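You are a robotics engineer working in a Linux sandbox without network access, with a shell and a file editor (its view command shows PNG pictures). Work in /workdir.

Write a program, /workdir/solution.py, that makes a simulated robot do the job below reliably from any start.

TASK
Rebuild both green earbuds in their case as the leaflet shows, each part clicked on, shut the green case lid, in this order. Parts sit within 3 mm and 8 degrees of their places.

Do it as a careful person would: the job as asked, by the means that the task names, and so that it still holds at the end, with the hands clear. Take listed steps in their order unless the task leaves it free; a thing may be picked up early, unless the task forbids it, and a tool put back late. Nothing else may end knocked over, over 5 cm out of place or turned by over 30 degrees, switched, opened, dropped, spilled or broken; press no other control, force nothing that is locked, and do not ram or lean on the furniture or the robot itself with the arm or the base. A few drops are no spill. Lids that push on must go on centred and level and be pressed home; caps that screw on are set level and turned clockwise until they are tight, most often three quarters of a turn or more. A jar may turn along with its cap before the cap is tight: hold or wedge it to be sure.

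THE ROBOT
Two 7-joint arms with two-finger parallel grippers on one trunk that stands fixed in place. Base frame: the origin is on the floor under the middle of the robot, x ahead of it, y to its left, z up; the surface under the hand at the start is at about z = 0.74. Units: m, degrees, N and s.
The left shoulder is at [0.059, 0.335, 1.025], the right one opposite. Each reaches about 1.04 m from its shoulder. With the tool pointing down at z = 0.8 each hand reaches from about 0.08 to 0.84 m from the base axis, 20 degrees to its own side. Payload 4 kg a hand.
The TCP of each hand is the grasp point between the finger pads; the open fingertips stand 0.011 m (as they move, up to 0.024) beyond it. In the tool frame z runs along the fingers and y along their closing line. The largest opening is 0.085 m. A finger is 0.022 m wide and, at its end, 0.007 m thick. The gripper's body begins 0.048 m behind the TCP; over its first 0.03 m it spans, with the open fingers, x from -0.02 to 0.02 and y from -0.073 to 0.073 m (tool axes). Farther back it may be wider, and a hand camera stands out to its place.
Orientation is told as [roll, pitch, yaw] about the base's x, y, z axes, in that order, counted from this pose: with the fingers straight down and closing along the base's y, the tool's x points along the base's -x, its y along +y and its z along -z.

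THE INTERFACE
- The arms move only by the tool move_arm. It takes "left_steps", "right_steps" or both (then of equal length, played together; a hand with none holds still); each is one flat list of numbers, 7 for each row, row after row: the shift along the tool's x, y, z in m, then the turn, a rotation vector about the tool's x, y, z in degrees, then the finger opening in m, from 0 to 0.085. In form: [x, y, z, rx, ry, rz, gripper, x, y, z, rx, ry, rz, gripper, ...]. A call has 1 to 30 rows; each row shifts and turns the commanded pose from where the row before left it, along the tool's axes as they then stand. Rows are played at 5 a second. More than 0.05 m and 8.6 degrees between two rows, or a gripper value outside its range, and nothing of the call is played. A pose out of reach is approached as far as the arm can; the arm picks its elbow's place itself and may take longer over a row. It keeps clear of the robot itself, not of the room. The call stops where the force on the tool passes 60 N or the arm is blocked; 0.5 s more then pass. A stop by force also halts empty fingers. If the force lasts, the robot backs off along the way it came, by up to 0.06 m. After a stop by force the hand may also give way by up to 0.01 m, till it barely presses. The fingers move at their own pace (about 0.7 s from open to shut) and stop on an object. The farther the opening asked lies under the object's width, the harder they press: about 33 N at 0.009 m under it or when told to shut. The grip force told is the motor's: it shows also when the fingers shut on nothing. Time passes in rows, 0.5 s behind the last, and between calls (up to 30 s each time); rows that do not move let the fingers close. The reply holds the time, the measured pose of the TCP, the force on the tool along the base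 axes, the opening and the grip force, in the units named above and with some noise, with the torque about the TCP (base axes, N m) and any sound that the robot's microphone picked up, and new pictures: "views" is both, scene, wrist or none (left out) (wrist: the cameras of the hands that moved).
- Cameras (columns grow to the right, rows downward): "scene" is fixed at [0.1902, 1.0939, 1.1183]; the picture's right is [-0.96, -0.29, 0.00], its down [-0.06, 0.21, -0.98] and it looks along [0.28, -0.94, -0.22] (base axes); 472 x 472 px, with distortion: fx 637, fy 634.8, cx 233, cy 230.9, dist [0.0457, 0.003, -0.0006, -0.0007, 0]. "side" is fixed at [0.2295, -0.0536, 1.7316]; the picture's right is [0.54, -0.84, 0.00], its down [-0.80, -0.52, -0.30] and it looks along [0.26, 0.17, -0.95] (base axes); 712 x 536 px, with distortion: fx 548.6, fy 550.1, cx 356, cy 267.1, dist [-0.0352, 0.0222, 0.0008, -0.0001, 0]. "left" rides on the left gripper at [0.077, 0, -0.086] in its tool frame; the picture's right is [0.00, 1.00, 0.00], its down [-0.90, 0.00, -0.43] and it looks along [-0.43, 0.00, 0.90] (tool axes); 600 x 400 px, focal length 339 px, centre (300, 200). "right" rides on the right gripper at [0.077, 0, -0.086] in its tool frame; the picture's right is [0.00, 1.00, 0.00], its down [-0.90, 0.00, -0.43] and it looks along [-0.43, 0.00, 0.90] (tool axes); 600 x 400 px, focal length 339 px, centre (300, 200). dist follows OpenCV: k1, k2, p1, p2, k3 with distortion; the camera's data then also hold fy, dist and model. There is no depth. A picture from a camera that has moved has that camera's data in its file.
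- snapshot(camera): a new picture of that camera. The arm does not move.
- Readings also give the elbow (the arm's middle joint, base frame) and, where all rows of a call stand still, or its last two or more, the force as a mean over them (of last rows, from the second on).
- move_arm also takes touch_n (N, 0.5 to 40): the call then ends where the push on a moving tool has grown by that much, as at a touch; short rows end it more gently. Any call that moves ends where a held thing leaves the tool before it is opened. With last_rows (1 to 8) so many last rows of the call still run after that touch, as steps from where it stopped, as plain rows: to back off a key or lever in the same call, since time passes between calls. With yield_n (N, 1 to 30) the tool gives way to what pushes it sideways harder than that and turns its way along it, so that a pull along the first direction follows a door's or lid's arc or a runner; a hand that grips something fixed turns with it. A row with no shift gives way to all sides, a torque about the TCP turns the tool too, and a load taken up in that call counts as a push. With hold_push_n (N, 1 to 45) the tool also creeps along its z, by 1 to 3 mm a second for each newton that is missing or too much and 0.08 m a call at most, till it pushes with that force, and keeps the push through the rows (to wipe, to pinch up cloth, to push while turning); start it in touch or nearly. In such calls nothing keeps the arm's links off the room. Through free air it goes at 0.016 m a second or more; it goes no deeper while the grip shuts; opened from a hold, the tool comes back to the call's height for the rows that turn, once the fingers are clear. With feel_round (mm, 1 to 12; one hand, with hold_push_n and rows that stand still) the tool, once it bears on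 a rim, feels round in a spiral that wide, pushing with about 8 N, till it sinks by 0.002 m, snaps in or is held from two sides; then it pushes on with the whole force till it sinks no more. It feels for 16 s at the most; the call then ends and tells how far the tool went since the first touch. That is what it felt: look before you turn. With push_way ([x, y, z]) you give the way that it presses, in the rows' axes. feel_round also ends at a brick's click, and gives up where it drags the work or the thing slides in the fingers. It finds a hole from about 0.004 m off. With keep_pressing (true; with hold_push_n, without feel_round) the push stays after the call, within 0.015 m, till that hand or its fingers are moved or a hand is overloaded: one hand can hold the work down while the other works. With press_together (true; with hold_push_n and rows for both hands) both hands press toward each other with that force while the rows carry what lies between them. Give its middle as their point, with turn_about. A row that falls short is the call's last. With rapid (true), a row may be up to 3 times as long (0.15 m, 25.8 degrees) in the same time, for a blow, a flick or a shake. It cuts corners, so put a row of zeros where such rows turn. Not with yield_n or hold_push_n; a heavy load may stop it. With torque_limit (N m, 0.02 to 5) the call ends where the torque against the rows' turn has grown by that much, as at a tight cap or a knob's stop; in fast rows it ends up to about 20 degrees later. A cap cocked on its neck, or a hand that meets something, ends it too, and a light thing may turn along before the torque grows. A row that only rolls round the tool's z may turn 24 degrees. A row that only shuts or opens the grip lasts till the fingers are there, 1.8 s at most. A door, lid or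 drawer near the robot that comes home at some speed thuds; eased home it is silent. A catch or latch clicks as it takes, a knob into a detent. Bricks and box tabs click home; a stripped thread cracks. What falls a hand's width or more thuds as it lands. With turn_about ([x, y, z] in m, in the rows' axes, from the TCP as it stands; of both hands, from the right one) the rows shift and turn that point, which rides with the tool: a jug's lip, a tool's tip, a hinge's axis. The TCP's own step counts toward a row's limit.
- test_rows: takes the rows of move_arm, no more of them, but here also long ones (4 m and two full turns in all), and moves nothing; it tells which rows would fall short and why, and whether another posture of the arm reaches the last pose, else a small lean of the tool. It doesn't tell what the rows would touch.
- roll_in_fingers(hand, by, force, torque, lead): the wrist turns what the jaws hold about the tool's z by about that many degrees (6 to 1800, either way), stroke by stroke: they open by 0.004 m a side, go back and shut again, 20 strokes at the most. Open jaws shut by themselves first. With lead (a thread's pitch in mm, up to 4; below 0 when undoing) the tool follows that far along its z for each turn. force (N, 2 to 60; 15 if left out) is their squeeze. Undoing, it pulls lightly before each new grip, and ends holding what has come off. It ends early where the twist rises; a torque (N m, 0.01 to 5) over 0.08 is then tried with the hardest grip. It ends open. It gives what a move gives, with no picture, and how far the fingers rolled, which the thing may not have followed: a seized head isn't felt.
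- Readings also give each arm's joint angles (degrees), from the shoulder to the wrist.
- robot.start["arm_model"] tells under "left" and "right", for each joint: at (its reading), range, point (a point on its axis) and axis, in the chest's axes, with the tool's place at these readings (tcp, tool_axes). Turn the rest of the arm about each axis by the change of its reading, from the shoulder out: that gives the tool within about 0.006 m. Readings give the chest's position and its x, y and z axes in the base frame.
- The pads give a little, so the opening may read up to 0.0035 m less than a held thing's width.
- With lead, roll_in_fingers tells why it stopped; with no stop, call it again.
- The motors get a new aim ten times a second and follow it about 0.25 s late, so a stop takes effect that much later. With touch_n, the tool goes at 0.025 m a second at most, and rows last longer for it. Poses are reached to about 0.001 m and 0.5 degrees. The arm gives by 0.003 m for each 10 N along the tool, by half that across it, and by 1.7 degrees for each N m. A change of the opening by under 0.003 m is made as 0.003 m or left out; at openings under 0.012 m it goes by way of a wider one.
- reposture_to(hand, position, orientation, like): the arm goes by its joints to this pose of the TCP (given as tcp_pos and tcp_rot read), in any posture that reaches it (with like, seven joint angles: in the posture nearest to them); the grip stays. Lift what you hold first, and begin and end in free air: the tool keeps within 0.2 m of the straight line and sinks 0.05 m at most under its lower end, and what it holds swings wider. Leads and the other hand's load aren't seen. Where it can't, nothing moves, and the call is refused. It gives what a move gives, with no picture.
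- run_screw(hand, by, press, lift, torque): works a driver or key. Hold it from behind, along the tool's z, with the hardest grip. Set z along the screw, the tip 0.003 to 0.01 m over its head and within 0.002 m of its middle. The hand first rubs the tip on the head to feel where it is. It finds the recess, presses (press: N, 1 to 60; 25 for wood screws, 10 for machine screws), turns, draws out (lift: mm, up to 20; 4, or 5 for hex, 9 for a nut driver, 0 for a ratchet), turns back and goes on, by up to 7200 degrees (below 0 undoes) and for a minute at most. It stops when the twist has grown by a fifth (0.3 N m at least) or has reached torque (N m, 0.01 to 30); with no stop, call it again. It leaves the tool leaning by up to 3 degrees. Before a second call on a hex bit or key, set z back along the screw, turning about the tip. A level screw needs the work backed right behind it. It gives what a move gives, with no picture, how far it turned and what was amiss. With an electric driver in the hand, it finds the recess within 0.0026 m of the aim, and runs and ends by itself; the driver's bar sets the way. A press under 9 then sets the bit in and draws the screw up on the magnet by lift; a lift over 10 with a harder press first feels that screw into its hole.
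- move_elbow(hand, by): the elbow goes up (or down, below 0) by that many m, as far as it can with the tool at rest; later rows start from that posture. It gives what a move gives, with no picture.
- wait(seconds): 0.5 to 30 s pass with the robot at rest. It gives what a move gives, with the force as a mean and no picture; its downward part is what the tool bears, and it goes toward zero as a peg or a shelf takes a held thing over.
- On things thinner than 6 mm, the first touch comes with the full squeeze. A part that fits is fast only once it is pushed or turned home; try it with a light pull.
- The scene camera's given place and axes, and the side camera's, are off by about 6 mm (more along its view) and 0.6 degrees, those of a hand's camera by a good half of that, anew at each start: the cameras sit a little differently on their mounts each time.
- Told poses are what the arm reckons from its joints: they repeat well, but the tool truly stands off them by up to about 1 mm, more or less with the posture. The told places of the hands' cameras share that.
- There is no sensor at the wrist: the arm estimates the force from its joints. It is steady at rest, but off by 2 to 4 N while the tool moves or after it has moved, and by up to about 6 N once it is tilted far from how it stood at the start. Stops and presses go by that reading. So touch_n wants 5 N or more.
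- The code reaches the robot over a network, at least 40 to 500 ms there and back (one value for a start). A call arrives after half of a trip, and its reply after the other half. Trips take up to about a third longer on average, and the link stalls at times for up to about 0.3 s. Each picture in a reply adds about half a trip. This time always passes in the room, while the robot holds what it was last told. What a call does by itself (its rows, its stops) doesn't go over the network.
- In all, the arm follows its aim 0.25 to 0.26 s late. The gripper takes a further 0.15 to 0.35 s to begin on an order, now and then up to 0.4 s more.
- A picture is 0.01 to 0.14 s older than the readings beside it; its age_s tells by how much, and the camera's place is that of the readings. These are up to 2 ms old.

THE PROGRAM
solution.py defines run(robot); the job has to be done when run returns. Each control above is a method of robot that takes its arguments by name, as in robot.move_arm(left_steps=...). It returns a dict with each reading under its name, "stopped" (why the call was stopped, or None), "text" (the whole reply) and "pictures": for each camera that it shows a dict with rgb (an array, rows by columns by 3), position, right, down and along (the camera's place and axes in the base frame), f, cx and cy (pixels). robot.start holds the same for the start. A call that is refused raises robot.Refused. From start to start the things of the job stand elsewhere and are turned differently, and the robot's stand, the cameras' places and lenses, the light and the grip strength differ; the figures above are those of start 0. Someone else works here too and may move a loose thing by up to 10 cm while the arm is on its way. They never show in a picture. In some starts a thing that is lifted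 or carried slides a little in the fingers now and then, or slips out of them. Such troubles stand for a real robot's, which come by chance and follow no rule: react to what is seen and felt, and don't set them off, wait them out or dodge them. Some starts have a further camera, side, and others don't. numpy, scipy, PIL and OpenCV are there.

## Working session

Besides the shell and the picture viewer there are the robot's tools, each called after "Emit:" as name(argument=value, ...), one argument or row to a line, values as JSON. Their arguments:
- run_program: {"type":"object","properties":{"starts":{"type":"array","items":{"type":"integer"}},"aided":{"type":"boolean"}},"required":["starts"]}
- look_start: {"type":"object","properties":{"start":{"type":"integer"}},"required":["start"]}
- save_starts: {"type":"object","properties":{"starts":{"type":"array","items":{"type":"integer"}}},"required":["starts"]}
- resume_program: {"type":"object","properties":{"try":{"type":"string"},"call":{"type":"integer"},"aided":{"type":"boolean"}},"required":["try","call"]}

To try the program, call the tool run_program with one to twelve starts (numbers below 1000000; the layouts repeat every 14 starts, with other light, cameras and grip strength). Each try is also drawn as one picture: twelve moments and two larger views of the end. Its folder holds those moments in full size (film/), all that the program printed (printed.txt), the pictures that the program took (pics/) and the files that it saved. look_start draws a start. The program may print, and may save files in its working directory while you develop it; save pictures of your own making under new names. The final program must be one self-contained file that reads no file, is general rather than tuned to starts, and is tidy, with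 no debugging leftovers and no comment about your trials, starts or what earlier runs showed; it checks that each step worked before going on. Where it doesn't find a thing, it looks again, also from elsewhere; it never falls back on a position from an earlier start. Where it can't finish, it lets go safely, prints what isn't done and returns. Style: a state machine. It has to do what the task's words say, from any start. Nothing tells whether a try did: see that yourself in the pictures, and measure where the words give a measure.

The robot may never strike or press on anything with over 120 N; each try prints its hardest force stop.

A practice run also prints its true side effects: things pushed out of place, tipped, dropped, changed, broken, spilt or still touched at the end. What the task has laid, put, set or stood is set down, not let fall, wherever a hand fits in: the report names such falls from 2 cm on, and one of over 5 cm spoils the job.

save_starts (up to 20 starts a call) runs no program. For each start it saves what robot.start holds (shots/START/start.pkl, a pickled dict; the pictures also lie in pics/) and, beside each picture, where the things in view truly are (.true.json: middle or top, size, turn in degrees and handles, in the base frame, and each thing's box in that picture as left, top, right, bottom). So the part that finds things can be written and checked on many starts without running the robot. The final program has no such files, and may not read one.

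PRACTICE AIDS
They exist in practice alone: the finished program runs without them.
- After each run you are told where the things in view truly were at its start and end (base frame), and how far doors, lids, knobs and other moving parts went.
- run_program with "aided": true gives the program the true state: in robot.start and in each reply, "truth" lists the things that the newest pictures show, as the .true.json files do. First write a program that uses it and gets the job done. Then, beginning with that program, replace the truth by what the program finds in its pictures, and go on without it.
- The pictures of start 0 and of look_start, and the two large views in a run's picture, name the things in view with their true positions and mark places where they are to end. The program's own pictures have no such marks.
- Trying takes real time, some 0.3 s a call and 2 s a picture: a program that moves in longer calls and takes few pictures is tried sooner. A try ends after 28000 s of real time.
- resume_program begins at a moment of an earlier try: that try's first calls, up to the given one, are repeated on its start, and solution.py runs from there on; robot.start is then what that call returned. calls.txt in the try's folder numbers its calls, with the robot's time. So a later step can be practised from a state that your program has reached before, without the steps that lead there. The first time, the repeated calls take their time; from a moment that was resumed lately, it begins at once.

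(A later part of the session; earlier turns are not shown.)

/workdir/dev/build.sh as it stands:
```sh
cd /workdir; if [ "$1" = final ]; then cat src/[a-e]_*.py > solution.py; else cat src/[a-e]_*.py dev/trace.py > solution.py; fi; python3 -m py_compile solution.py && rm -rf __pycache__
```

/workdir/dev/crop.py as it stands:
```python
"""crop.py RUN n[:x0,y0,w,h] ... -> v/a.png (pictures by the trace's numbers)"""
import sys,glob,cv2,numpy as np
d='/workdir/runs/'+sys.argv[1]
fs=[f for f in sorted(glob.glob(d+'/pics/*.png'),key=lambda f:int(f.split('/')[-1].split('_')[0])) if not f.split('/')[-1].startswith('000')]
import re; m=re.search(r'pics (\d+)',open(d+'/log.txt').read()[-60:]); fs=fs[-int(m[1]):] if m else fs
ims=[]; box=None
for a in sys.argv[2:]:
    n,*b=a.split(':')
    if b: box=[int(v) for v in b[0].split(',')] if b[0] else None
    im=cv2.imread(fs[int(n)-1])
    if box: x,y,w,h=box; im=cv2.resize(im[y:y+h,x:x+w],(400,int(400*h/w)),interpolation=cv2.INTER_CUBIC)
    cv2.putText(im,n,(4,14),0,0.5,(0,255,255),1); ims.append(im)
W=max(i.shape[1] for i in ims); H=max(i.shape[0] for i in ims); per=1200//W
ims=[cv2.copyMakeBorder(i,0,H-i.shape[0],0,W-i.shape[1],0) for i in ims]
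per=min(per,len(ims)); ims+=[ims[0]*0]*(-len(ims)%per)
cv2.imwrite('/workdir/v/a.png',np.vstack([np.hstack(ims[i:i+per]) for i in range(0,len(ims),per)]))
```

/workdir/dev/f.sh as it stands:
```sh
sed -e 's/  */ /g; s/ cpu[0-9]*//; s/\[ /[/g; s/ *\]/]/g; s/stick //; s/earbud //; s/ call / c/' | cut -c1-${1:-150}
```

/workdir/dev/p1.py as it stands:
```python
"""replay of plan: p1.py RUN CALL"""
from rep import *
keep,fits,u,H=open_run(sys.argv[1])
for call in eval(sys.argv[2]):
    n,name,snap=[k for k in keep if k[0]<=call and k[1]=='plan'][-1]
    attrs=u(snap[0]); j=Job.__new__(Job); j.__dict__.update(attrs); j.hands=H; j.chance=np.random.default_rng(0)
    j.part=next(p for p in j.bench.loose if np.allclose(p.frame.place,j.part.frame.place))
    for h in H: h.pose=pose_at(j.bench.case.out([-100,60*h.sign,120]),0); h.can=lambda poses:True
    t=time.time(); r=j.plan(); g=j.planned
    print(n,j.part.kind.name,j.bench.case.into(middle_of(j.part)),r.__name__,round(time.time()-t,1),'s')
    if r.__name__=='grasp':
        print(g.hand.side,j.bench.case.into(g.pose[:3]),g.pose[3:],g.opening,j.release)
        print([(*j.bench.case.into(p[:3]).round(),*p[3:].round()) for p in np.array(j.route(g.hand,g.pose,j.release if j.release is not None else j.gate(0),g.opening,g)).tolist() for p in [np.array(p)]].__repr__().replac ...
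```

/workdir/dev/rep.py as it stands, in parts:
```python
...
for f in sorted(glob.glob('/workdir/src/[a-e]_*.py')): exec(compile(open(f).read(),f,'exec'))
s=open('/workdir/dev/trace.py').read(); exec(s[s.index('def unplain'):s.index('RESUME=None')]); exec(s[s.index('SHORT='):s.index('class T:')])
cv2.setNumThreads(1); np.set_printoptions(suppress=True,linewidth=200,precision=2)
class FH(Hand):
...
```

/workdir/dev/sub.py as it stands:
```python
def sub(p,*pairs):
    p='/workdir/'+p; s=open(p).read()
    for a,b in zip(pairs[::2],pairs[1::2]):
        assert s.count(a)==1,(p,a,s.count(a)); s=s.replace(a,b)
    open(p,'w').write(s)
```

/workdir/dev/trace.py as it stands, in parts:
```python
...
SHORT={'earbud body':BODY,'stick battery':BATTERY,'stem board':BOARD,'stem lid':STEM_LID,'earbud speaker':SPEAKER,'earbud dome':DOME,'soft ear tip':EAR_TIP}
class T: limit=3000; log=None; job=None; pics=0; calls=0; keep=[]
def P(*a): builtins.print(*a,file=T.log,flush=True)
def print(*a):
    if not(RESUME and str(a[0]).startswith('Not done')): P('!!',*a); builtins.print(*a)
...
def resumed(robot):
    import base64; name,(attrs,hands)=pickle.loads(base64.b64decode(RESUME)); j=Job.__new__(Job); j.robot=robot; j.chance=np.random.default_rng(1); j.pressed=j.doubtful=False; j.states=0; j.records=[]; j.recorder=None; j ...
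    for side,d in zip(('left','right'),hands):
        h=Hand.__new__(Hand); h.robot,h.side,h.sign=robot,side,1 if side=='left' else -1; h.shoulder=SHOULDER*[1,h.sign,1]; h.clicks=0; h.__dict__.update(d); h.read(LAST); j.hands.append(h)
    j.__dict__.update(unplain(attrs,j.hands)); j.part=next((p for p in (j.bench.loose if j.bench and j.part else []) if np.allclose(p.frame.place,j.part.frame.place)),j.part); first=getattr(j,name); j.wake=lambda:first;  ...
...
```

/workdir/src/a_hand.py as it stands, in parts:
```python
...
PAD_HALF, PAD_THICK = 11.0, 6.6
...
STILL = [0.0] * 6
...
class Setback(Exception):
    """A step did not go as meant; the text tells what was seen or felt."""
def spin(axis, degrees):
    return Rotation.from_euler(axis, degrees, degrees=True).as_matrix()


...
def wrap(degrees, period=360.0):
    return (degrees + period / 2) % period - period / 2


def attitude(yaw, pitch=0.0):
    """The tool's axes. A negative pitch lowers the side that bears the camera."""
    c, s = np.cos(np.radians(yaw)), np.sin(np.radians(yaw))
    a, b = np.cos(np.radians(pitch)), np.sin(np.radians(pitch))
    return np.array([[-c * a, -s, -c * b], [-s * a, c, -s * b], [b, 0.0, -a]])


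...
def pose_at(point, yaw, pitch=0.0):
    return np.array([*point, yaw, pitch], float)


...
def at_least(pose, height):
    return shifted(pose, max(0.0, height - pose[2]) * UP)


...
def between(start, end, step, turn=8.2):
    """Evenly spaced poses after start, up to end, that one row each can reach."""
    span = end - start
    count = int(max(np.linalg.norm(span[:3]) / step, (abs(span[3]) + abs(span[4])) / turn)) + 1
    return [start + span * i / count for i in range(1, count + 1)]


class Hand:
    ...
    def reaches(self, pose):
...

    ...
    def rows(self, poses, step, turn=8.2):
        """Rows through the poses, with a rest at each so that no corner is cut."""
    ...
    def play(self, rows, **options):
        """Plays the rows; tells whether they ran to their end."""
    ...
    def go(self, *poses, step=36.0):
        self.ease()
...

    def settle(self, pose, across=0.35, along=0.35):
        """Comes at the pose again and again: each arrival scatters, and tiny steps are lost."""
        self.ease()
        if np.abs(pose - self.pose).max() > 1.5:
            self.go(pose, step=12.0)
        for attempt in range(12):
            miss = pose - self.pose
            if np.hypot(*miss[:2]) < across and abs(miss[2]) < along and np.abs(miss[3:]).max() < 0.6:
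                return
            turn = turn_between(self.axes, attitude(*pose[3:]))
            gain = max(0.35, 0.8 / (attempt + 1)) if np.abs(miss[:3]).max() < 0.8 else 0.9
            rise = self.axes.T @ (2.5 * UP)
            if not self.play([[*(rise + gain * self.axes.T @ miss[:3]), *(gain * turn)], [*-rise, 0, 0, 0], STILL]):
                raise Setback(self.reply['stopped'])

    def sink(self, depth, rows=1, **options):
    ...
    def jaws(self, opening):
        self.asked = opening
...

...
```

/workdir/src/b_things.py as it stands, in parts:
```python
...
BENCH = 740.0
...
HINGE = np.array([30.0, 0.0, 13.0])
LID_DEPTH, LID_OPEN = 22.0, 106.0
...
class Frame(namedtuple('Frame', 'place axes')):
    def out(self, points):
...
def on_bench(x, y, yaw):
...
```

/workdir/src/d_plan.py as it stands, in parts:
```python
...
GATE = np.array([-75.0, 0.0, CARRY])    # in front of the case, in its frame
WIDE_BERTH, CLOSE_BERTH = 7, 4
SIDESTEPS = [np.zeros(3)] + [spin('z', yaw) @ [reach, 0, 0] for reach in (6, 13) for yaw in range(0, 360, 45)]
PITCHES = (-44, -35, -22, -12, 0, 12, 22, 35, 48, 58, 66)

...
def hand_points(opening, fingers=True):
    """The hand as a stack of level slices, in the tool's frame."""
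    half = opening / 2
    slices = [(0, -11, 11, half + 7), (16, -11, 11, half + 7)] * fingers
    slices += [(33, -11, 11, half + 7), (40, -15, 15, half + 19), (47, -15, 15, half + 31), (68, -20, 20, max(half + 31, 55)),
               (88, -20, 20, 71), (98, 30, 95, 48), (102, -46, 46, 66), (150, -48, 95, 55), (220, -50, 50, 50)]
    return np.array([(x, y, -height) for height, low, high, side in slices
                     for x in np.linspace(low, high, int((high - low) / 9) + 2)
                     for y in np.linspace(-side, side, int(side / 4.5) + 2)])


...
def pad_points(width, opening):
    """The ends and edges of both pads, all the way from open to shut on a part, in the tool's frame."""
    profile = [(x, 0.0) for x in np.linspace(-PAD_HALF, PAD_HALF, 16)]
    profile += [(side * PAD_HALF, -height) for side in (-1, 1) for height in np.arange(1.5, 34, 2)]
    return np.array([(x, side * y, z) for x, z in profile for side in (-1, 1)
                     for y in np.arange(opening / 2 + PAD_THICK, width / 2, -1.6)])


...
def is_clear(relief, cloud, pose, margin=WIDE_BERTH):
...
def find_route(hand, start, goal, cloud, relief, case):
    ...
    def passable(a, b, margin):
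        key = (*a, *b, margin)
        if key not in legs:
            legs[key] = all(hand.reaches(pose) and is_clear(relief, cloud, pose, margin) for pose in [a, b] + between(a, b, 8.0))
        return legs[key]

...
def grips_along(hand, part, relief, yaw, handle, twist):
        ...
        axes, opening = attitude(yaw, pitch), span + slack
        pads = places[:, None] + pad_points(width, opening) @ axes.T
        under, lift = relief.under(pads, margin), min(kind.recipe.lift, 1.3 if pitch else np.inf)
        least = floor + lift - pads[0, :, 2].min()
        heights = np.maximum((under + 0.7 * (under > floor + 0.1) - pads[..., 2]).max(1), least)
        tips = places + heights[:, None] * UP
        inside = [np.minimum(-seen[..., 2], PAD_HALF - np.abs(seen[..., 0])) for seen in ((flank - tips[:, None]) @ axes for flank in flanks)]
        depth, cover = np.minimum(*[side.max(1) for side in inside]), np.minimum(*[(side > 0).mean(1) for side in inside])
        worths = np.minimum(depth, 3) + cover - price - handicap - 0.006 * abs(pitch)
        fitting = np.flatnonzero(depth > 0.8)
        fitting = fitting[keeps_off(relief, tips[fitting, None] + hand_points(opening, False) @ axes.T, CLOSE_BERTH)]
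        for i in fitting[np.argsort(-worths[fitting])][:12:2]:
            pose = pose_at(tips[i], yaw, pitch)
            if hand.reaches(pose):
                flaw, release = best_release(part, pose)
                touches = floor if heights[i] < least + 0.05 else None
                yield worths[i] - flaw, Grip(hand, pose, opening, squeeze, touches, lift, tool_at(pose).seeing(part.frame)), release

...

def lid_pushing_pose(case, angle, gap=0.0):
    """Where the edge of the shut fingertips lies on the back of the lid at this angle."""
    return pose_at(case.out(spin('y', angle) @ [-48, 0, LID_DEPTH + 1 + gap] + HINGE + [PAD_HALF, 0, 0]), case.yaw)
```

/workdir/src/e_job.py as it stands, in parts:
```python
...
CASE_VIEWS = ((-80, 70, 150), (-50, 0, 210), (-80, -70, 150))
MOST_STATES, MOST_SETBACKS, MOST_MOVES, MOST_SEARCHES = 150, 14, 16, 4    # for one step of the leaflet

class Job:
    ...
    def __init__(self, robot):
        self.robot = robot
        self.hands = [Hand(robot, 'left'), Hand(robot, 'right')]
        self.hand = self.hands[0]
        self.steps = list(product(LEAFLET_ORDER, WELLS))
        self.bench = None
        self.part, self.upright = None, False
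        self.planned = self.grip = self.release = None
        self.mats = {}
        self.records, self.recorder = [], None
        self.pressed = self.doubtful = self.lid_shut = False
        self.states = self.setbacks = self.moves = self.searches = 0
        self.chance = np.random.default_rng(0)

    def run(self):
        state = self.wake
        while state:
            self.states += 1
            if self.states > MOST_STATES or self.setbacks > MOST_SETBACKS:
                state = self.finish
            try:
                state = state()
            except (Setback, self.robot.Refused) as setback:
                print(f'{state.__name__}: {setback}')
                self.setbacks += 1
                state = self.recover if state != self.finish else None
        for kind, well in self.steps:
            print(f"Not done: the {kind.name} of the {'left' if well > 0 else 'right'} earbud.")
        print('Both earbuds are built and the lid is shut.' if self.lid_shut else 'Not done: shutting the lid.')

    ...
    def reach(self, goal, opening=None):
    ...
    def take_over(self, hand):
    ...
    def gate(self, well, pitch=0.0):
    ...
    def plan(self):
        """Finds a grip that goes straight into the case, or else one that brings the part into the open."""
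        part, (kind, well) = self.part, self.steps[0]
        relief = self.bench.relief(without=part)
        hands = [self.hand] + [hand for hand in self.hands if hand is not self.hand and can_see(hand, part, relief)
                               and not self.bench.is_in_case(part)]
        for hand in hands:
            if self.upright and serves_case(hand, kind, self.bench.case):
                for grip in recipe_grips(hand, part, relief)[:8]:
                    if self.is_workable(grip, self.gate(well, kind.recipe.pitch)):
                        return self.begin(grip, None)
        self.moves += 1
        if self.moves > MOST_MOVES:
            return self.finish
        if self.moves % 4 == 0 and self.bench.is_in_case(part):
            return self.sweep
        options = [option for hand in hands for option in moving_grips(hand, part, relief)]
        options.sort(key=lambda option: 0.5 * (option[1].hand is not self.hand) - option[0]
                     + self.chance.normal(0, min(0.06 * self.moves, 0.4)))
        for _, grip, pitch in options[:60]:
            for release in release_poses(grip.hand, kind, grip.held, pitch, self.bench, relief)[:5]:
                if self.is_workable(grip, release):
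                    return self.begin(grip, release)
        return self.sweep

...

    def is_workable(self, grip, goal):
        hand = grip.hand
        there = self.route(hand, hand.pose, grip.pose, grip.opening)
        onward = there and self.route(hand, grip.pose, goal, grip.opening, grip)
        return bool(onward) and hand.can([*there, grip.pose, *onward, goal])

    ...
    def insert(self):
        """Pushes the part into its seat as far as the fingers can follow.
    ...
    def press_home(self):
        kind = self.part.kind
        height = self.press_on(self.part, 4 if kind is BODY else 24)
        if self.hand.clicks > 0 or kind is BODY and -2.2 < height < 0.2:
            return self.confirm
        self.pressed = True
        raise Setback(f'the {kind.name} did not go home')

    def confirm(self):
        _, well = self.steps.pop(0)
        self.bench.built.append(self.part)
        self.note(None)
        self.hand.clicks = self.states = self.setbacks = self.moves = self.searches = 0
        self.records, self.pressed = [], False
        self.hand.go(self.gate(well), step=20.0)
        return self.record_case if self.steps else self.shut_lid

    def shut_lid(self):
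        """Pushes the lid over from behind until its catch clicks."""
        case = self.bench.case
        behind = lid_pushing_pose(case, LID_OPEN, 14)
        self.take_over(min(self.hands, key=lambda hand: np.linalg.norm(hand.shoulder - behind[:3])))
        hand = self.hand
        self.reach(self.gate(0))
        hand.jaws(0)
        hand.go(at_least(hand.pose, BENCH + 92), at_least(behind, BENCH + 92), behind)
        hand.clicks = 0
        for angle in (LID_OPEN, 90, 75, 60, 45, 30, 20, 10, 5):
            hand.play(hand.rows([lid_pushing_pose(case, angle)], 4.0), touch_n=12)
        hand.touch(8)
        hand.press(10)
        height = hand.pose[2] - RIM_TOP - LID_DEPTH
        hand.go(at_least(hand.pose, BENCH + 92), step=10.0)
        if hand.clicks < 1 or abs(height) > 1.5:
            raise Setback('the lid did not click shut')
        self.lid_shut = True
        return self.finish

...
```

```bash
cd /workdir && python3 - <<'E'
import sys; sys.path.insert(0,'dev')
from sub import sub
sub('src/d_plan.py',
"48, 58, 66)","48, 56, 62)",
"""    slices = [(0, -11, 11, half + 7), (16, -11, 11, half + 7)] * fingers
    slices += [(33, -11, 11, half + 7), (40, -15, 15, half + 19), (47, -15, 15, half + 31), (68, -20, 20, max(half + 31, 55)),
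               (88, -20, 20, 71), (98, 30, 95, 48), (102, -46, 46, 66), (150, -48, 95, 55), (220, -50, 50, 50)]
""","""    slices = [(0, -11, 11, half + 7), (16, -13, 13, half + 13)] * fingers
    slices += [(33, -13, 13, half + 20), (47, -15, 15, half + 31), (68, -20, 20, max(half + 31, 55)), (88, -20, 20, 71),
               (98, 30, 95, 48), (102, -46, 46, 66), (103, -58, -46, 22), (150, -58, 95, 55), (220, -50, 50, 50)]
""",
"""    \"\"\"The ends and edges of both pads, all the way from open to shut on a part, in the tool's frame.\"\"\"
    profile = [(x, 0.0) for x in np.linspace(-PAD_HALF, PAD_HALF, 16)]
    profile += [(side * PAD_HALF, -height) for side in (-1, 1) for height in np.arange(1.5, 34, 2)]
    return np.array([(x, side * y, z) for x, z in profile for side in (-1, 1)
                     for y in np.arange(opening / 2 + PAD_THICK, width / 2, -1.6)])
""","""    \"\"\"The ends and edges of both fingers, all the way from open to shut on a part, in the tool's frame.\"\"\"
    profile = [(x, 0.0, PAD_THICK) for x in np.linspace(-PAD_HALF, PAD_HALF, 16)]
    profile += [(x, height, PAD_THICK) for x in (-PAD_HALF, PAD_HALF) for height in np.arange(1.5, 14, 2)]
    profile += [(x, height, 6.5 + 0.45 * height) for x in (-13.5, 13.5) for height in np.arange(14.5, 33, 3)]
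    return np.array([(x, side * y, -height) for x, height, thickness in profile for side in (-1, 1)
                     for y in np.arange(opening / 2 + thickness, width / 2, -1.6)])
""",
"""            legs[key] = all(hand.reaches(pose) and is_clear(relief, cloud, pose, margin) for pose in [a, b] + between(a, b, 8.0))
""","""            legs[key] = all((hand.reaches(pose) or np.linalg.norm((pose - start)[:2]) < 40) and is_clear(relief, cloud, pose, margin)
                            for pose in [a, b] + between(a, b, 8.0))
""",
"""        worths = np.minimum(depth, 3) + cover - price - handicap - 0.006 * abs(pitch)
""","""        worths = np.minimum(depth, 3) + cover - price - handicap - (0.006 + 0.012 * (width < 8)) * abs(pitch)
""",
"""def lid_pushing_pose(case, angle, gap=0.0):
    \"\"\"Where the edge of the shut fingertips lies on the back of the lid at this angle.\"\"\"
    return pose_at(case.out(spin('y', angle) @ [-48, 0, LID_DEPTH + 1 + gap] + HINGE + [PAD_HALF, 0, 0]), case.yaw)
""","""def lid_poses(hand, case):
    \"\"\"Poses that bring the edge of the shut fingertips behind the open lid, and then follow it down.

    They begin with as much of a lean as the arm's reach asks, and end upright.
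    \"\"\"
    def pushing(angle, gap, pitch):
        edge = case.out(spin('y', angle) @ [-48, 0, LID_DEPTH + gap] + HINGE)
        return pose_at(edge - PAD_HALF * attitude(case.yaw, pitch)[:, 0], case.yaw, pitch)

    for lean in (0, -8, -16, -24, -32):
        poses = [pushing(LID_OPEN, 17, lean)] + [pushing(angle, 1, lean * angle / LID_OPEN) for angle in LID_ANGLES]
        if all(hand.reaches(at_least(pose, OVER_LID)) for pose in poses):
            return poses
    raise Setback('the lid is out of reach')
""",
"""WIDE_BERTH, CLOSE_BERTH = 7, 4
""","""OVER_LID = BENCH + 92
LID_ANGLES = (LID_OPEN, 90, 75, 60, 45, 30, 20, 10, 5, 2)
WIDE_BERTH, CLOSE_BERTH = 7, 4
""")
sub('src/a_hand.py',
"""            if not self.play([[*(rise + gain * self.axes.T @ miss[:3]), *(gain * turn)], [*-rise, 0, 0, 0], STILL]):
                raise Setback(self.reply['stopped'])
""","""            ran = self.play([[*(rise + gain * self.axes.T @ miss[:3]), *(gain * turn)], [*-rise, 0, 0, 0], STILL])
            if not ran or self.push > 13:
                raise Setback(f'something is in the way of the {self.side} hand')
""")
sub('src/e_job.py',
"= 150, 14, 16, 4 ","= 240, 24, 26, 4 ",
"""        case = self.bench.case
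        behind = lid_pushing_pose(case, LID_OPEN, 14)
        self.take_over(min(self.hands, key=lambda hand: np.linalg.norm(hand.shoulder - behind[:3])))
        hand = self.hand
        self.reach(self.gate(0))
        hand.jaws(0)
        hand.go(at_least(hand.pose, BENCH + 92), at_least(behind, BENCH + 92), behind)
        hand.clicks = 0
        for angle in (LID_OPEN, 90, 75, 60, 45, 30, 20, 10, 5):
            hand.play(hand.rows([lid_pushing_pose(case, angle)], 4.0), touch_n=12)
""","""        self.take_over(min(self.hands, key=lambda hand: np.linalg.norm(hand.shoulder - self.bench.case.place)))
        hand = self.hand
        behind, *arc = lid_poses(hand, self.bench.case)
        self.reach(self.gate(0))
        hand.jaws(0)
        hand.go(at_least(hand.pose, OVER_LID), at_least(behind, OVER_LID), behind)
        hand.clicks = 0
        for pose in arc:
            hand.play(hand.rows([pose], 4.0), touch_n=12)
""",
"        hand.go(at_least(hand.pose, BENCH + 92), step=10.0)","        hand.go(at_least(hand.pose, OVER_LID), step=10.0)",
"-2.2 < height < 0.2","-2.7 < height < 0.2",
"""        self.mats = {}
""","""        self.failed_grips = []
        self.mats = {}
""",
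"""                self.setbacks += 1
""","""                self.setbacks += 1
                self.failed_grips += [self.planned.pose] if state == self.grasp else []
""",
"""                    if self.is_workable(grip, self.gate(well, kind.recipe.pitch)):
""","""                    if self.failures(grip) < 2 and self.is_workable(grip, self.gate(well, kind.recipe.pitch)):
""",
"""        options.sort(key=lambda option: 0.5 * (option[1].hand is not self.hand) - option[0]
                     + self.chance.normal(0, min(0.06 * self.moves, 0.4)))
""","""        options.sort(key=lambda option: 0.5 * (option[1].hand is not self.hand) + 0.8 * self.failures(option[1]) - option[0]
                     + self.chance.normal(0, min(0.06 * self.moves, 0.4)))
""",
"""    def is_workable(self, grip, goal):
""","""    def failures(self, grip):
        \"\"\"How often a grip much like this one has failed on the part that is due.\"\"\"
        axes = attitude(*grip.pose[3:])
        return sum(np.linalg.norm((pose - grip.pose)[:3]) < 8 and abs(wrap(pose[3] - grip.pose[3], 180)) < 20
                   and attitude(*pose[3:])[:, 2] @ axes[:, 2] > 0.95 for pose in self.failed_grips)

    def is_workable(self, grip, goal):
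""",
"""        self.records, self.pressed = [], False
""","""        self.records, self.failed_grips, self.pressed = [], [], False
""")
sub('dev/trace.py',"j.pressed=j.doubtful=False;","j.pressed=j.doubtful=False; j.failed_grips=[];", "limit=3000","limit=4000")
sub('dev/p1.py',"j.hands=H;","j.hands=H; j.failed_grips=[];")
E
sed -i 's/(LID_OPEN, 90, 75, 60, 45, 30, 20, 10, 5, 2)/(LID_OPEN, 90, 75, 60, 45, 30, 20, 10, 5)/' src/d_plan.py
cd dev; python3 p1.py 059_start111 "[297,385]" | sed 's/[()]//g'; python3 p1.py 060_start119 "[606,805,2394]"| sed 's/[()]//g'; python3 - <<'E'
from rep import *
for c in ((658,-70),(608,30),(558,-120),(700,-20)):
    h=FH('left' if c[1]>0 else 'right'); print(c,[ (p-[*c,740,0,0]).round().astype(int).tolist() for p in lid_poses(h,on_bench(*c,0))][:4])
E
```

```text
297 earbud body [68.14 34.46  6.39] grasp 11.4 s
right [59.12 46.19  7.25] [-82.5 -12. ] 25.184642346883948 [542.31  80.31 754.4  -30.     0.  ]
[63.0, 50.0, 38.0, -82.0, -12.0, -64.0, 150.0, 38.0, -30.0, 0.0]
385 earbud body [70.26 36.01  6.04] grasp 4.0 s
left [60.49 53.71  4.7 ] [277.5   0. ] 26.18719242843588 [448.27 -77.05 741.79   0.     0.  ]
[65.0, 58.0, 38.0, 278.0, 0.0, 15.0, 105.0, 38.0, 278.0, 0.0, 15.0, 105.0, 38.0, 0.0, 0.0, -159.0, -7.0, 38.0, 0.0, 0.0]
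605 stem board [-27.6   59.76   7.3 ] grasp 0.6 s
right [-20.07  61.22  11.49] [ 10.74 -35.  ] 27.509979390432164 [499.24  91.65 744.46 -90.     0.  ]
[-20.0, 61.0, 38.0, 11.0, -35.0, -60.0, 11.0, 38.0, -90.0, 0.0]
746 stem board [ 19.76 110.33   5.15] grasp 0.6 s
left [ 19.94 111.81  11.64] [262.94 -44.  ] 13.900000095367545 [472.25  10.42 753.71 180.    62.  ]
[20.0, 112.0, 38.0, 263.0, -44.0, -87.0, -70.0, 38.0, 180.0, 62.0]
2391 stem board [-60.02  17.53   6.95] grasp 1.5 s
left [-59.81   9.68  11.64] [271.38 -44.  ] 28.500000000000057 [499.24 109.24 744.58  90.     0.  ]
[-60.0, 10.0, 38.0, 271.0, -44.0, -60.0, 29.0, 38.0, 90.0, 0.0]
(658, -70) [[92, 0, 50, 0, -8], [76, 0, 54, 0, -8], [64, 0, 62, 0, -7], [51, 0, 66, 0, -6]]
(608, 30) [[92, 0, 50, 0, -8], [76, 0, 54, 0, -8], [64, 0, 62, 0, -7], [51, 0, 66, 0, -6]]
(558, -120) [[92, 0, 48, 0, 0], [76, 0, 53, 0, 0], [64, 0, 61, 0, 0], [51, 0, 65, 0, 0]]
(700, -20) [[91, 0, 53, 0, -24], [75, 0, 57, 0, -24], [63, 0, 65, 0, -20], [50, 0, 69, 0, -17]]
```

```bash
cd /workdir && sh dev/build.sh
```

```text
(no output)
```

Emit:
run_program(
  starts=[129,133,121,126,116],
)

```text
start 129: the program ran to its end; ended at 1885 s after 1519 calls; force stops 0; side effects: none; picture: runs/062_start129/film.png
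truly, at the start (base frame, m): earbud body middle [0.701, 0.049, 0.746], turned -66.0 degrees; earbud body middle [0.51, -0.093, 0.742], turned 155.0 degrees; stick battery middle [0.606, 0.082, 0.746], turned -73.0 degrees; stem board middle [0.634, 0.015, 0.746], turned -97.0 degrees; stem lid middle [0.659, 0.007, 0.749], turned -98.0 degrees; earbud speaker middle [0.786, 0.067, 0.743], turned -172.0 degrees; earbud dome middle [0.76, -0.085, 0.747], turned 15.0 degrees; soft ear tip middle [0.702, -0.136, 0.748], turned -27.0 degrees; stick battery middle [0.578, -0.094, 0.746], turned -104.0 degrees; stem board middle [0.634, -0.183, 0.745], turned -70.0 degrees; stem lid middle [0.61, -0.143, 0.747], turned -120.0 degrees; earbud speaker middle [0.528, -0.025, 0.743], turned -53.0 degrees; earbud dome middle [0.583, 0.011, 0.751], turned 138.0 degrees; soft ear tip middle [0.569, -0.034, 0.748], turned 40.0 degrees; green case lid middle [0.711, -0.07, 0.777], turned to 106.0 degrees (shut 0.0, open 106.0); purple lead middle [0.52, -0.444, 0.742]
truly, at the end (base frame, m): earbud body middle [0.66, -0.082, 0.751], turned -180.0 degrees; earbud body middle [0.66, -0.056, 0.751], turned 180.0 degrees; stick battery middle [0.67, -0.082, 0.753], turned 0.0 degrees; stem board middle [0.67, -0.082, 0.756], turned -180.0 degrees; stem lid middle [0.669, -0.082, 0.756], turned 179.0 degrees; earbud speaker middle [0.647, -0.083, 0.755], turned -7.0 degrees; earbud dome middle [0.647, -0.083, 0.761], turned 30.0 degrees; soft ear tip middle [0.647, -0.083, 0.767], turned 68.0 degrees; stick battery middle [0.67, -0.056, 0.753], turned -1.0 degrees; stem board middle [0.67, -0.056, 0.756], turned -1.0 degrees; stem lid middle [0.669, -0.056, 0.756], turned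 -1.0 degrees; earbud speaker middle [0.647, -0.056, 0.755], turned -54.0 degrees; earbud dome middle [0.647, -0.056, 0.761], turned -165.0 degrees; soft ear tip middle [0.647, -0.056, 0.767], turned 36.0 degrees; green case lid middle [0.659, -0.069, 0.768], turned to -0.0 degrees (shut 0.0, open 106.0); purple lead middle [0.52, -0.444, 0.742]
truly, parts that move: green case lid turns from 0 (shut) to 106 (open) degrees: 106 at the start, -0 to 106 on the way, -0 at the end
grasp: the fingers missed the stem board
Both earbuds are built and the lid is shut.

start 133: the program ran to its end; ended at 1847 s after 1424 calls; force stops 0; side effects: none; picture: runs/062_start133/film.png
truly, at the start (base frame, m): earbud body middle [0.406, 0.129, 0.742], turned -31.0 degrees; earbud body middle [0.528, 0.232, 0.747], turned -3.0 degrees; stick battery middle [0.59, 0.146, 0.746], turned -96.0 degrees; stem board middle [0.531, 0.139, 0.746], turned -79.0 degrees; stem lid middle [0.604, 0.201, 0.747], turned -67.0 degrees; earbud speaker middle [0.483, 0.125, 0.747], turned -28.0 degrees; earbud dome middle [0.387, 0.231, 0.747], turned -104.0 degrees; soft ear tip middle [0.476, 0.074, 0.748], turned 67.0 degrees; stick battery middle [0.603, -0.036, 0.746], turned -107.0 degrees; stem board middle [0.596, 0.007, 0.745], turned -114.0 degrees; stem lid middle [0.577, -0.047, 0.747], turned -92.0 degrees; earbud speaker middle [0.504, 0.034, 0.747], turned 44.0 degrees; earbud dome middle [0.568, -0.186, 0.747], turned 149.0 degrees; soft ear tip middle [0.42, 0.033, 0.744], turned 147.0 degrees; green case lid middle [0.611, 0.08, 0.777], turned to 106.0 degrees (shut 0.0, open 106.0); purple wide plug middle [0.53, -0.268, 0.744], turned -90.0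 degrees
truly, at the end (base frame, m): earbud body middle [0.56, 0.094, 0.751], turned 180.0 degrees; earbud body middle [0.56, 0.067, 0.751], turned -179.0 degrees; stick battery middle [0.569, 0.067, 0.753], turned 179.0 degrees; stem board middle [0.569, 0.094, 0.756], turned -179.0 degrees; stem lid middle [0.569, 0.094, 0.756], turned -179.0 degrees; earbud speaker middle [0.547, 0.094, 0.755], turned -29.0 degrees; earbud dome middle [0.547, 0.094, 0.761], turned -104.0 degrees; soft ear tip middle [0.547, 0.094, 0.767], turned 71.0 degrees; stick battery middle [0.569, 0.094, 0.753], turned 0.0 degrees; stem board middle [0.569, 0.067, 0.756], turned -179.0 degrees; stem lid middle [0.569, 0.067, 0.756], turned -179.0 degrees; earbud speaker middle [0.547, 0.066, 0.755], turned 46.0 degrees; earbud dome middle [0.547, 0.066, 0.761], turned 150.0 degrees; soft ear tip middle [0.547, 0.066, 0.767], turned 144.0 degrees; green case lid middle [0.559, 0.08, 0.768], turned to -0.0 degrees (shut 0.0, open 106.0); orange lead middle [0.42, -0.412, 0.742]
truly, parts that move: green case lid turns from 0 (shut) to 106 (open) degrees: 106 at the start, -0 to 106 on the way, -0 at the end
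grasp: the fingers missed the stick battery
bring: the ear tip has slid in the fingers
Both earbuds are built and the lid is shut.

start 121: the program ran to its end; ended at 2218 s after 1402 calls; force stops 0; side effects: none; picture: runs/062_start121/film.png
truly, at the start (base frame, m): earbud body middle [0.388, -0.018, 0.742], turned -6.0 degrees; earbud body middle [0.617, 0.182, 0.746], turned -27.0 degrees; stick battery middle [0.534, 0.149, 0.749], turned -105.0 degrees; stem board middle [0.479, 0.072, 0.745], turned -113.0 degrees; stem lid middle [0.491, 0.132, 0.747], turned -90.0 degrees; earbud speaker middle [0.586, 0.137, 0.747], turned -1.0 degrees; earbud dome middle [0.456, 0.118, 0.751], turned 41.0 degrees; soft ear tip middle [0.585, 0.309, 0.744], turned -72.0 degrees; stick battery middle [0.48, -0.038, 0.747], turned -89.0 degrees; stem board middle [0.55, 0.007, 0.747], turned -103.0 degrees; stem lid middle [0.496, 0.011, 0.747], turned -88.0 degrees; earbud speaker middle [0.403, 0.145, 0.743], turned -54.0 degrees; earbud dome middle [0.556, -0.149, 0.747], turned -108.0 degrees; soft ear tip middle [0.603, -0.059, 0.748], turned -163.0 degrees; green case lid middle [0.611, 0.08, 0.777], turned to 106.0 degrees (shut 0.0, open 106.0); purple wide plug middle [0.53, -0.268, 0.744], turned -90.0 degrees
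truly, at the end (base frame, m): earbud body middle [0.56, 0.094, 0.751], turned 179.0 degrees; earbud body middle [0.561, 0.066, 0.751], turned -180.0 degrees; stick battery middle [0.569, 0.094, 0.753], turned 179.0 degrees; stem board middle [0.569, 0.094, 0.756], turned 179.0 degrees; stem lid middle [0.569, 0.094, 0.756], turned 180.0 degrees; earbud speaker middle [0.548, 0.066, 0.754], turned -148.0 degrees; earbud dome middle [0.547, 0.094, 0.761], turned -79.0 degrees; soft ear tip middle [0.547, 0.094, 0.767], turned -73.0 degrees; stick battery middle [0.57, 0.066, 0.753], turned -180.0 degrees; stem board middle [0.57, 0.066, 0.756], turned 179.0 degrees; stem lid middle [0.57, 0.066, 0.756], turned -180.0 degrees; earbud speaker middle [0.547, 0.093, 0.755], turned -56.0 degrees; earbud dome middle [0.548, 0.066, 0.761], turned -108.0 degrees; soft ear tip middle [0.548, 0.066, 0.767], turned -164.0 degrees; green case lid middle [0.559, 0.08, 0.768], turned to -0.0 degrees (shut 0.0, open 106.0); orange lead middle [0.42, -0.412, 0.742]
truly, parts that move: green case lid turns from 0 (shut) to 106 (open) degrees: 106 at the start, -0 to 106 on the way, -0 at the end
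grasp: the part slipped from the fingers
Both earbuds are built and the lid is shut.

start 126: the program ran to its end; ended at 1956 s after 1423 calls; force stops 0; side effects: none; picture: runs/062_start126/film.png
truly, at the start (base frame, m): earbud body middle [0.527, -0.205, 0.742], turned -73.0 degrees; earbud body middle [0.477, 0.048, 0.742], turned -10.0 degrees; stick battery middle [0.561, 0.088, 0.746], turned -75.0 degrees; stem board middle [0.542, 0.152, 0.747], turned -94.0 degrees; stem lid middle [0.628, 0.174, 0.747], turned -110.0 degrees; earbud speaker middle [0.408, 0.044, 0.743], turned 81.0 degrees; earbud dome middle [0.446, 0.21, 0.747], turned 100.0 degrees; soft ear tip middle [0.625, -0.362, 0.745], turned -27.0 degrees; stick battery middle [0.553, -0.023, 0.746], turned -110.0 degrees; stem board middle [0.587, -0.052, 0.747], turned -106.0 degrees; stem lid middle [0.647, -0.059, 0.747], turned -109.0 degrees; earbud speaker middle [0.538, 0.016, 0.747], turned -101.0 degrees; earbud dome middle [0.448, -0.016, 0.747], turned -56.0 degrees; soft ear tip middle [0.701, -0.007, 0.744], turned 163.0 degrees; green case lid middle [0.661, 0.03, 0.777], turned to 106.0 degrees (shut 0.0, open 106.0); purple lead middle [0.47, -0.344, 0.742]
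truly, at the end (base frame, m): earbud body middle [0.61, 0.017, 0.751], turned -180.0 degrees; earbud body middle [0.61, 0.044, 0.751], turned 179.0 degrees; stick battery middle [0.619, 0.017, 0.753], turned -1.0 degrees; stem lid middle [0.619, 0.017, 0.756], turned -179.0 degrees; earbud speaker middle [0.597, 0.044, 0.755], turned 79.0 degrees; earbud dome middle [0.597, 0.017, 0.761], turned 100.0 degrees; stick battery middle [0.619, 0.044, 0.753], turned -1.0 degrees; stem board middle [0.619, 0.044, 0.756], turned -1.0 degrees; stem lid middle [0.619, 0.044, 0.756], turned -1.0 degrees; earbud speaker middle [0.597, 0.017, 0.755], turned -100.0 degrees; earbud dome middle [0.597, 0.044, 0.761], turned -56.0 degrees; soft ear tip middle [0.597, 0.017, 0.767], turned -171.0 degrees; green case lid middle [0.609, 0.03, 0.768], turned to -0.0 degrees (shut 0.0, open 106.0); orange lead middle [0.47, -0.462, 0.742]; purple lead middle [0.47, -0.344, 0.742]; orange wide plug middle [0.581, -0.436, 0.744], turned -90.0 degrees
truly, parts that move: green case lid turns from 0 (shut) to 106 (open) degrees: 106 at the start, -0 to 106 on the way, -0 at the end
No stem board is in sight.
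Both earbuds are built and the lid is shut.

start 116: the program ran to its end; ended at 2092 s after 1647 calls; force stops 0; side effects: none; picture: runs/062_start116/film.png
truly, at the start (base frame, m): earbud body middle [0.661, -0.151, 0.742], turned 86.0 degrees; earbud body middle [0.457, -0.092, 0.746], turned -18.0 degrees; stick battery middle [0.594, 0.142, 0.746], turned -105.0 degrees; stem board middle [0.504, 0.14, 0.745], turned -70.0 degrees; stem lid middle [0.568, 0.235, 0.747], turned -111.0 degrees; earbud speaker middle [0.624, 0.138, 0.747], turned 4.0 degrees; earbud dome middle [0.495, 0.098, 0.751], turned 70.0 degrees; soft ear tip middle [0.455, 0.054, 0.748], turned -99.0 degrees; stick battery middle [0.539, 0.018, 0.748], turned -64.0 degrees; stem board middle [0.519, -0.024, 0.747], turned -102.0 degrees; stem lid middle [0.581, -0.044, 0.747], turned -99.0 degrees; earbud speaker middle [0.423, 0.051, 0.743], turned 140.0 degrees; earbud dome middle [0.47, 0.014, 0.751], turned 121.0 degrees; soft ear tip middle [0.419, 0.102, 0.744], turned -80.0 degrees; green case lid middle [0.611, 0.08, 0.777], turned to 106.0 degrees (shut 0.0, open 106.0); green earbud case middle [0.558, 0.08, 0.748], turned -90.0 degrees
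truly, at the end (base frame, m): earbud body middle [0.56, 0.066, 0.751], turned -179.0 degrees; earbud body middle [0.56, 0.093, 0.751], turned -180.0 degrees; stick battery middle [0.569, 0.066, 0.753], turned 180.0 degrees; stem board middle [0.569, 0.093, 0.756], turned 180.0 degrees; stem lid middle [0.569, 0.066, 0.756], turned -179.0 degrees; earbud speaker middle [0.547, 0.066, 0.755], turned -37.0 degrees; earbud dome middle [0.547, 0.066, 0.761], turned 72.0 degrees; soft ear tip middle [0.547, 0.066, 0.767], turned 73.0 degrees; stick battery middle [0.569, 0.093, 0.753], turned 179.0 degrees; stem board middle [0.569, 0.066, 0.756], turned 180.0 degrees; stem lid middle [0.569, 0.093, 0.756], turned 180.0 degrees; earbud speaker middle [0.548, 0.093, 0.754], turned 141.0 degrees; earbud dome middle [0.547, 0.093, 0.761], turned 120.0 degrees; soft ear tip middle [0.547, 0.093, 0.767], turned -76.0 degrees; green case lid middle [0.558, 0.08, 0.768], turned to -0.0 degrees (shut 0.0, open 106.0); orange lead middle [0.42, -0.412, 0.742]
truly, parts that move: green case lid turns from 0 (shut) to 106 (open) degrees: 106 at the start, 0 to 106 on the way, -0 at the end
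grasp: the fingers missed the stem board
grasp: the fingers did not come down on the floor
grasp: the fingers did not come down on the floor
grasp: the fingers missed the stem lid
Both earbuds are built and the lid is shut.
```

```bash
cd /workdir && grep -n "^insert\|<snap>\|^!!\|found\|^shut" runs/062_start126/log.txt | sh dev/f.sh 260 | grep -v "press \[" | cut -c1-300; tail -1 runs/062_start126/log.txt; grep -c snap runs/062_start126/log.txt; grep -B12 -A3 "^shut" runs/062_start126/log.txt | sh dev/f.sh
```

```text
7: found body[-82 -234]1.0; dome[-162 180]1.0; body[-131 18]0.9; m lid[20 144]0.9; dome[-161 -46]0.9; r tip[92 -37]0.8; m lid[38 -89]0.8; r tip[15 -392]0.8; ttery[-56 -53]0.7; ttery[-48 58]0.7; eaker[-201 13]0.7; eaker[-71 -15]0.4; board[-21 -82]0.2
17:insert l body c114 t159
34:insert r body c196 t276
51:insert r battery c271 t376
69:insert r battery c339 t465
96:insert r stem board c447 t610
102:!! No stem board is in sight.
104: found dome[-162 180]1.0; m lid[38 -89]0.9; r tip[16 -392]0.9; m lid[20 143]0.9; r tip[92 -37]0.9; dome[-161 -46]0.8; eaker[-201 13]0.7; eaker[-71 -15]0.7; eaker[-156 294]0.4; eaker[-185 297]0.4; eaker[-99 295]0.4; eaker[34 294]0.4; eaker[16 294]0.4; board
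141:insert l stem board c687 t959
156:insert l stem lid c754 t1045
173:insert r stem lid c835 t1157
189:insert r speaker c908 t1250
204:insert r speaker c976 t1334
219:insert r dome c1038 t1410
238:insert l dome c1130 t1533
271:insert r ear tip c1268 t1729
298:insert r ear tip c1374 t1877
307:shut_lid r c1399 t1913
312:!! Both earbuds are built and the lid is shut.
end call 1423 cpu 47 pics 199
25
 jaws 5.5 [-59.9 -0.1 3.3] y-0 p0 f1.0 o8.4 g10 
bring r ear tip c1368 t1872
 inhand [-0.5 -0.7] pic198 [-83.9 -1.3 43.6]
insert r ear tip c1374 t1877
 outline [0.9 -0.9] -0.2 0.98 pic199
 touch [-11.3 -14.3 23.] y-0 p0 f4.3 o12.1 g20 
 press [-10.9 -14. 22.9] y-0 p0 f5.8 o12.1 g20 
 jaws 20.0 [-10.4 -14.6 22.5] y-0 p0 f2.0 o20.0 g0 
press_home r ear tip c1387 t1896
 touch [-9.7 -13.7 30.4] y-0 p0 f2.9 o0.0 g21 
 heard snap c1396 [-9.4 -13.7 28.9] y-0 p-0 f9.6
 press [-9.4 -13.7 28.9] y-0 p-0 f9.6 o0.0 g21 snap <snap>
shut_lid r c1399 t1913
 heard click c1414 [-3.2 -0.4 44.7] y-0 p-1 f1.0
 touch [-5. -0.7 34.8] y-0 p-0 f3.2 o0.0 g21 
 press [-5. -0.7 34.8] y-0 p-0 f3.2 o0.0 g21 <snap>
```

View /workdir/runs/062_start126/film.png

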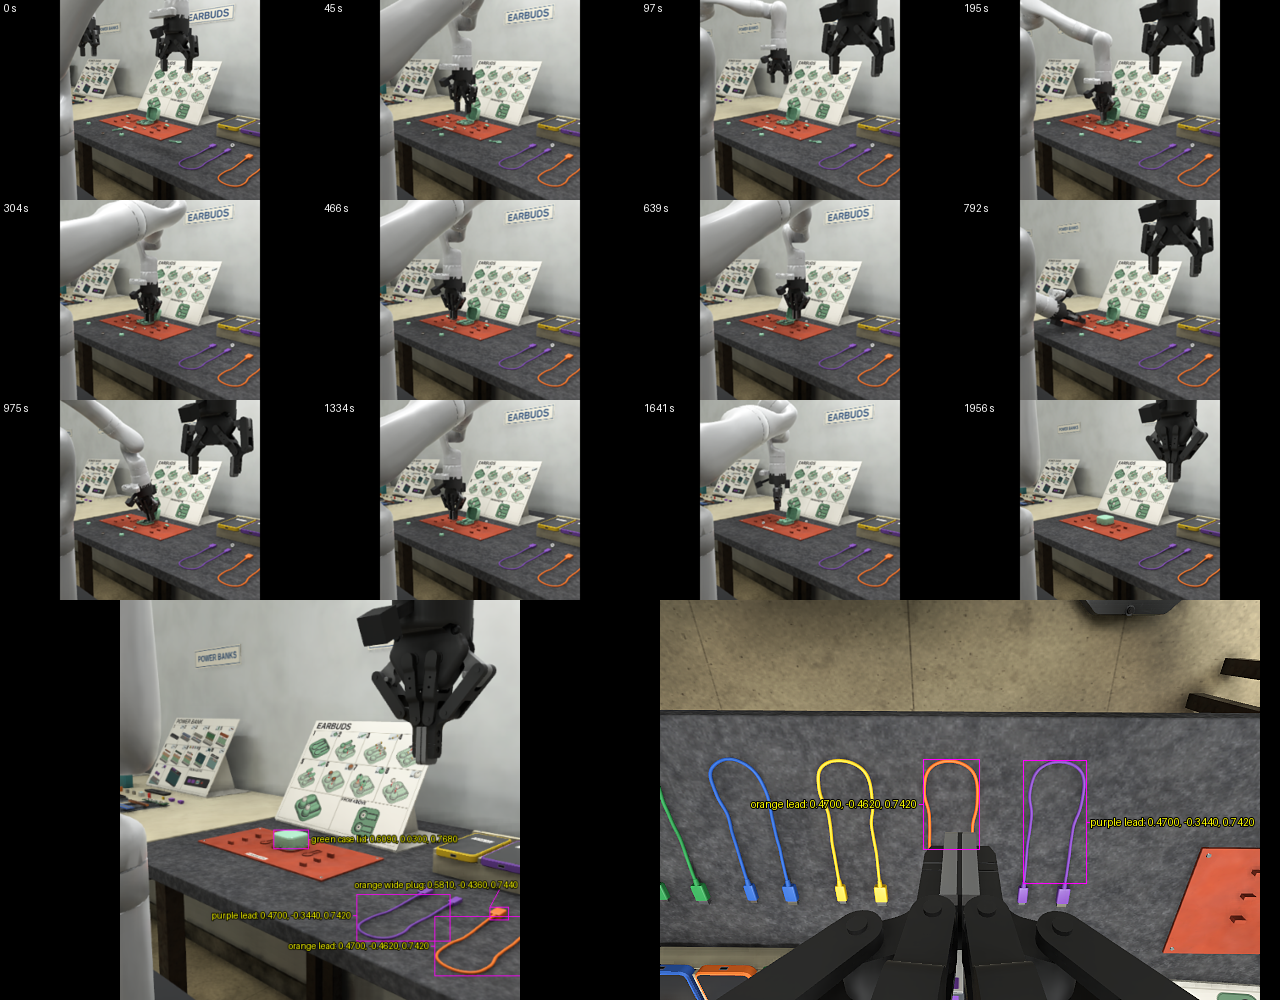

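```bash
cd /workdir && for s in 116 129 133 121; do echo == $s; grep -v "found\|^recover\|^inspect\|^survey\|outline\|^study\|^grasp\|fallen" runs/062_start$s/log.txt | grep -B5 -A1 "^!! [a-z_]*:" | sh dev/f.sh 125; done
```

```text
== 116
 jaws 29.7 [-58.9 -9.8 5.4] y90 p12 f-0.1 o29.9 g0 
 seen stem board [-59.2 -15.8 5.1] y1 t180 s98 m0.97 False 3 pic88 
 grip left [-59.2 -15.8 11.6] y1 p-44 o13.9 sq4.6 floor 744.0 held [3.7 -0. 3.8] -> [-65.9 -19.4 13.7] y180 p62
 touch [-59.2 -16.1 10.5] y1 p-44 f1.1 o13.6 g0 
 jaws 4.6 [-59.3 -15.5 10.5] y1 p-44 f1.9 o3.5 g0 
!! grasp: the fingers missed the stem board
 jaws 7.5 [-59.4 -16.3 10.7] y1 p-44 f-0.6 o7.2 g0 
--
 jaws 21.0 [10.9 -13.9 12.4] y-0 p-0 f0.9 o20.9 g0 
 seen stem lid [23.7 -123.3 7.] y81 t0 s190 m0.95 True 3 pic116 
 grip left [23.7 -123.3 5.3] y81 p0 o15.5 sq3.0 floor 744.0 held [0. 0. 1.3] -> False
 shifted m1.00 s180 [0.25 -0.09] pic117
 touch [24.6 -123.5 6.] y81 p0 f2.0 o15.1 g1 
!! grasp: the fingers did not come down on the floor
 jaws 19.1 [24.6 -123.5 6.1] y81 p-0 f0.2 o19.1 g0 
 seen stem lid [23.6 -123.7 7.] y81 t0 s197 m0.98 True 3 pic132 
 grip right [23.6 -123.7 5.3] y-99 p0 o18.0 sq3.0 floor 744.0 held [0. 0. 1.3] -> False
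 shifted m1.00 s191 [0.23 0.34] pic133
 touch [24. -123.4 6.6] y-99 p-0 f4.1 o18.3 g0 
!! grasp: the fingers did not come down on the floor
 jaws 22.0 [24.3 -123.6 6.5] y-99 p-0 f1.2 o22.0 g0 
 seen stem lid [23.5 -123.6 7.] y81 t0 s196 m0.98 True 3 pic148 
 grip right [19.1 -122.9 5.3] y-189 p0 o32.2 sq21.0 floor 744.0 held [4.4 0. 1.3] -> [-58.8 -24.9 5.3] y-90 p0
 shifted m0.98 s197 [0.24 -0.07] pic149
 touch [19.4 -123.2 2.4] y-190 p0 f2.9 o32.8 g0 
 jaws 21.0 [20.5 -122. 8.1] y-190 p0 f5.2 o20.9 g0 
!! grasp: the fingers missed the stem lid
 seen stem lid [24.3 -123.3 7.] y81 t0 s198 m0.98 True 3 pic164 
== 129
 seen stem board [-58.6 10.1 5.1] y-0 t0 s61 m0.78 True 3 pic89 
 grip right [-48.1 10. 7.4] y-0 p-18 o13.0 sq4.0 floor 744.0 held [11. 0. 0.] -> False
 shifted m0.84 s52 [0. 0.] pic90
 touch [-48. 10.3 7.5] y-0 p-18 f4.1 o12.9 g0 
 jaws 4.0 [-48.4 11. 7.3] y-0 p-18 f4.4 o3.9 g1 
!! grasp: the fingers missed the stem board
 jaws 7.9 [-47.7 10.4 7.5] y-0 p-18 f1.6 o8.0 g0 
== 133
 press [3. -13.6 13.1] y0 p-0 f7.4 o0.0 g23 
 seen battery [32.1 65.7 6.] y84 t180 s80 m0.87 False 3 pic48 
 grip left [32.4 68.6 13.7] y84 p62 o12.8 sq4.5 floor 744.0 held [-3.6 -0. 5.3] -> [-87.2 -70. 15.1] y0 p-44
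 touch [32.4 68.9 13.6] y83 p62 f5.6 o12.6 g0 
 jaws 4.5 [32.4 68.9 13.7] y83 p62 f1.6 o5.2 g0 
!! grasp: the fingers missed the battery
 jaws 9.2 [32.4 68.9 13.7] y83 p62 f1.6 o10.0 g0 
--
 shifted m0.95 s84 [-0.28 0.27] pic168
 touch [-137.1 -47.4 -0.9] y0 p-0 f3.9 o22.9 g0 
 jaws 5.5 [-137.6 -46.7 -0.6] y0 p0 f1.7 o8.5 g12 
bring r ear tip c1201 t1571
 inhand [2.7 3.3] pic169 [-84.3 9.7 42.]
!! bring: the ear tip has slid in the fingers
put_aside r ear tip c1205 t1575
== 121
 seen body [-49.3 150. 6.8] y-4 t0 s416 m0.92 True 3 pic42 
 grip left [-39.6 149.3 5.1] y-4 p0 o20.0 sq6.5 floor 744.0 held [0. 0. 1.1] -> False
 shifted m0.96 s413 [0.87 -0.1] pic43
 touch [-38.7 149.4 3.6] y-4 p-0 f4.9 o19.9 g0 
 jaws 6.5 [-39.6 149.1 4.9] y-5 p0 f0.8 o9.7 g9 
!! grasp: the part slipped from the fingers
 jaws 10.3 [-39.9 148.6 16.3] y-5 p0 f-1.3 o10.5 g0 
```

```bash
cd /workdir && grep -A14 "missed the stem lid" runs/062_start116/log.txt | grep -v found | sh dev/f.sh 140; python3 dev/crop.py 062_start116 117:200,150,200,150 133 149 165
```

```text
!! grasp: the fingers missed the stem lid
recover r stem lid c1015 t1313
inspect r stem lid c1016 t1314
 fallen stem lid [40.4 5.3 29.] y-78 t95 s1 m1.00 pic152 
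survey l stem lid c1031 t1335
study r stem lid c1065 t1377
 seen stem lid [24.3 -123.3 7.] y81 t0 s198 m0.98 True 3 pic164 
 grip right [28.9 -124. 5.3] y-9 p0 o32.2 sq21.0 floor 744.0 held [4.6 -0. 1.3] -> [-58.8 -25.1 5.3] y-90 p0
grasp r stem lid c1076 t1391
 shifted m1.00 s214 [-0.13 -0.05] pic165
 touch [28.5 -124.5 2.4] y-9 p0 f3.6 o32.5 g0 
 jaws 21.0 [29. -123.7 4.4] y-10 p-0 f1.4 o25.2 g14 
set_down r stem lid c1089 t1409
 touch [-59.3 -24.3 3.1] y-90 p0 f3.8 o25.2 g14 
```

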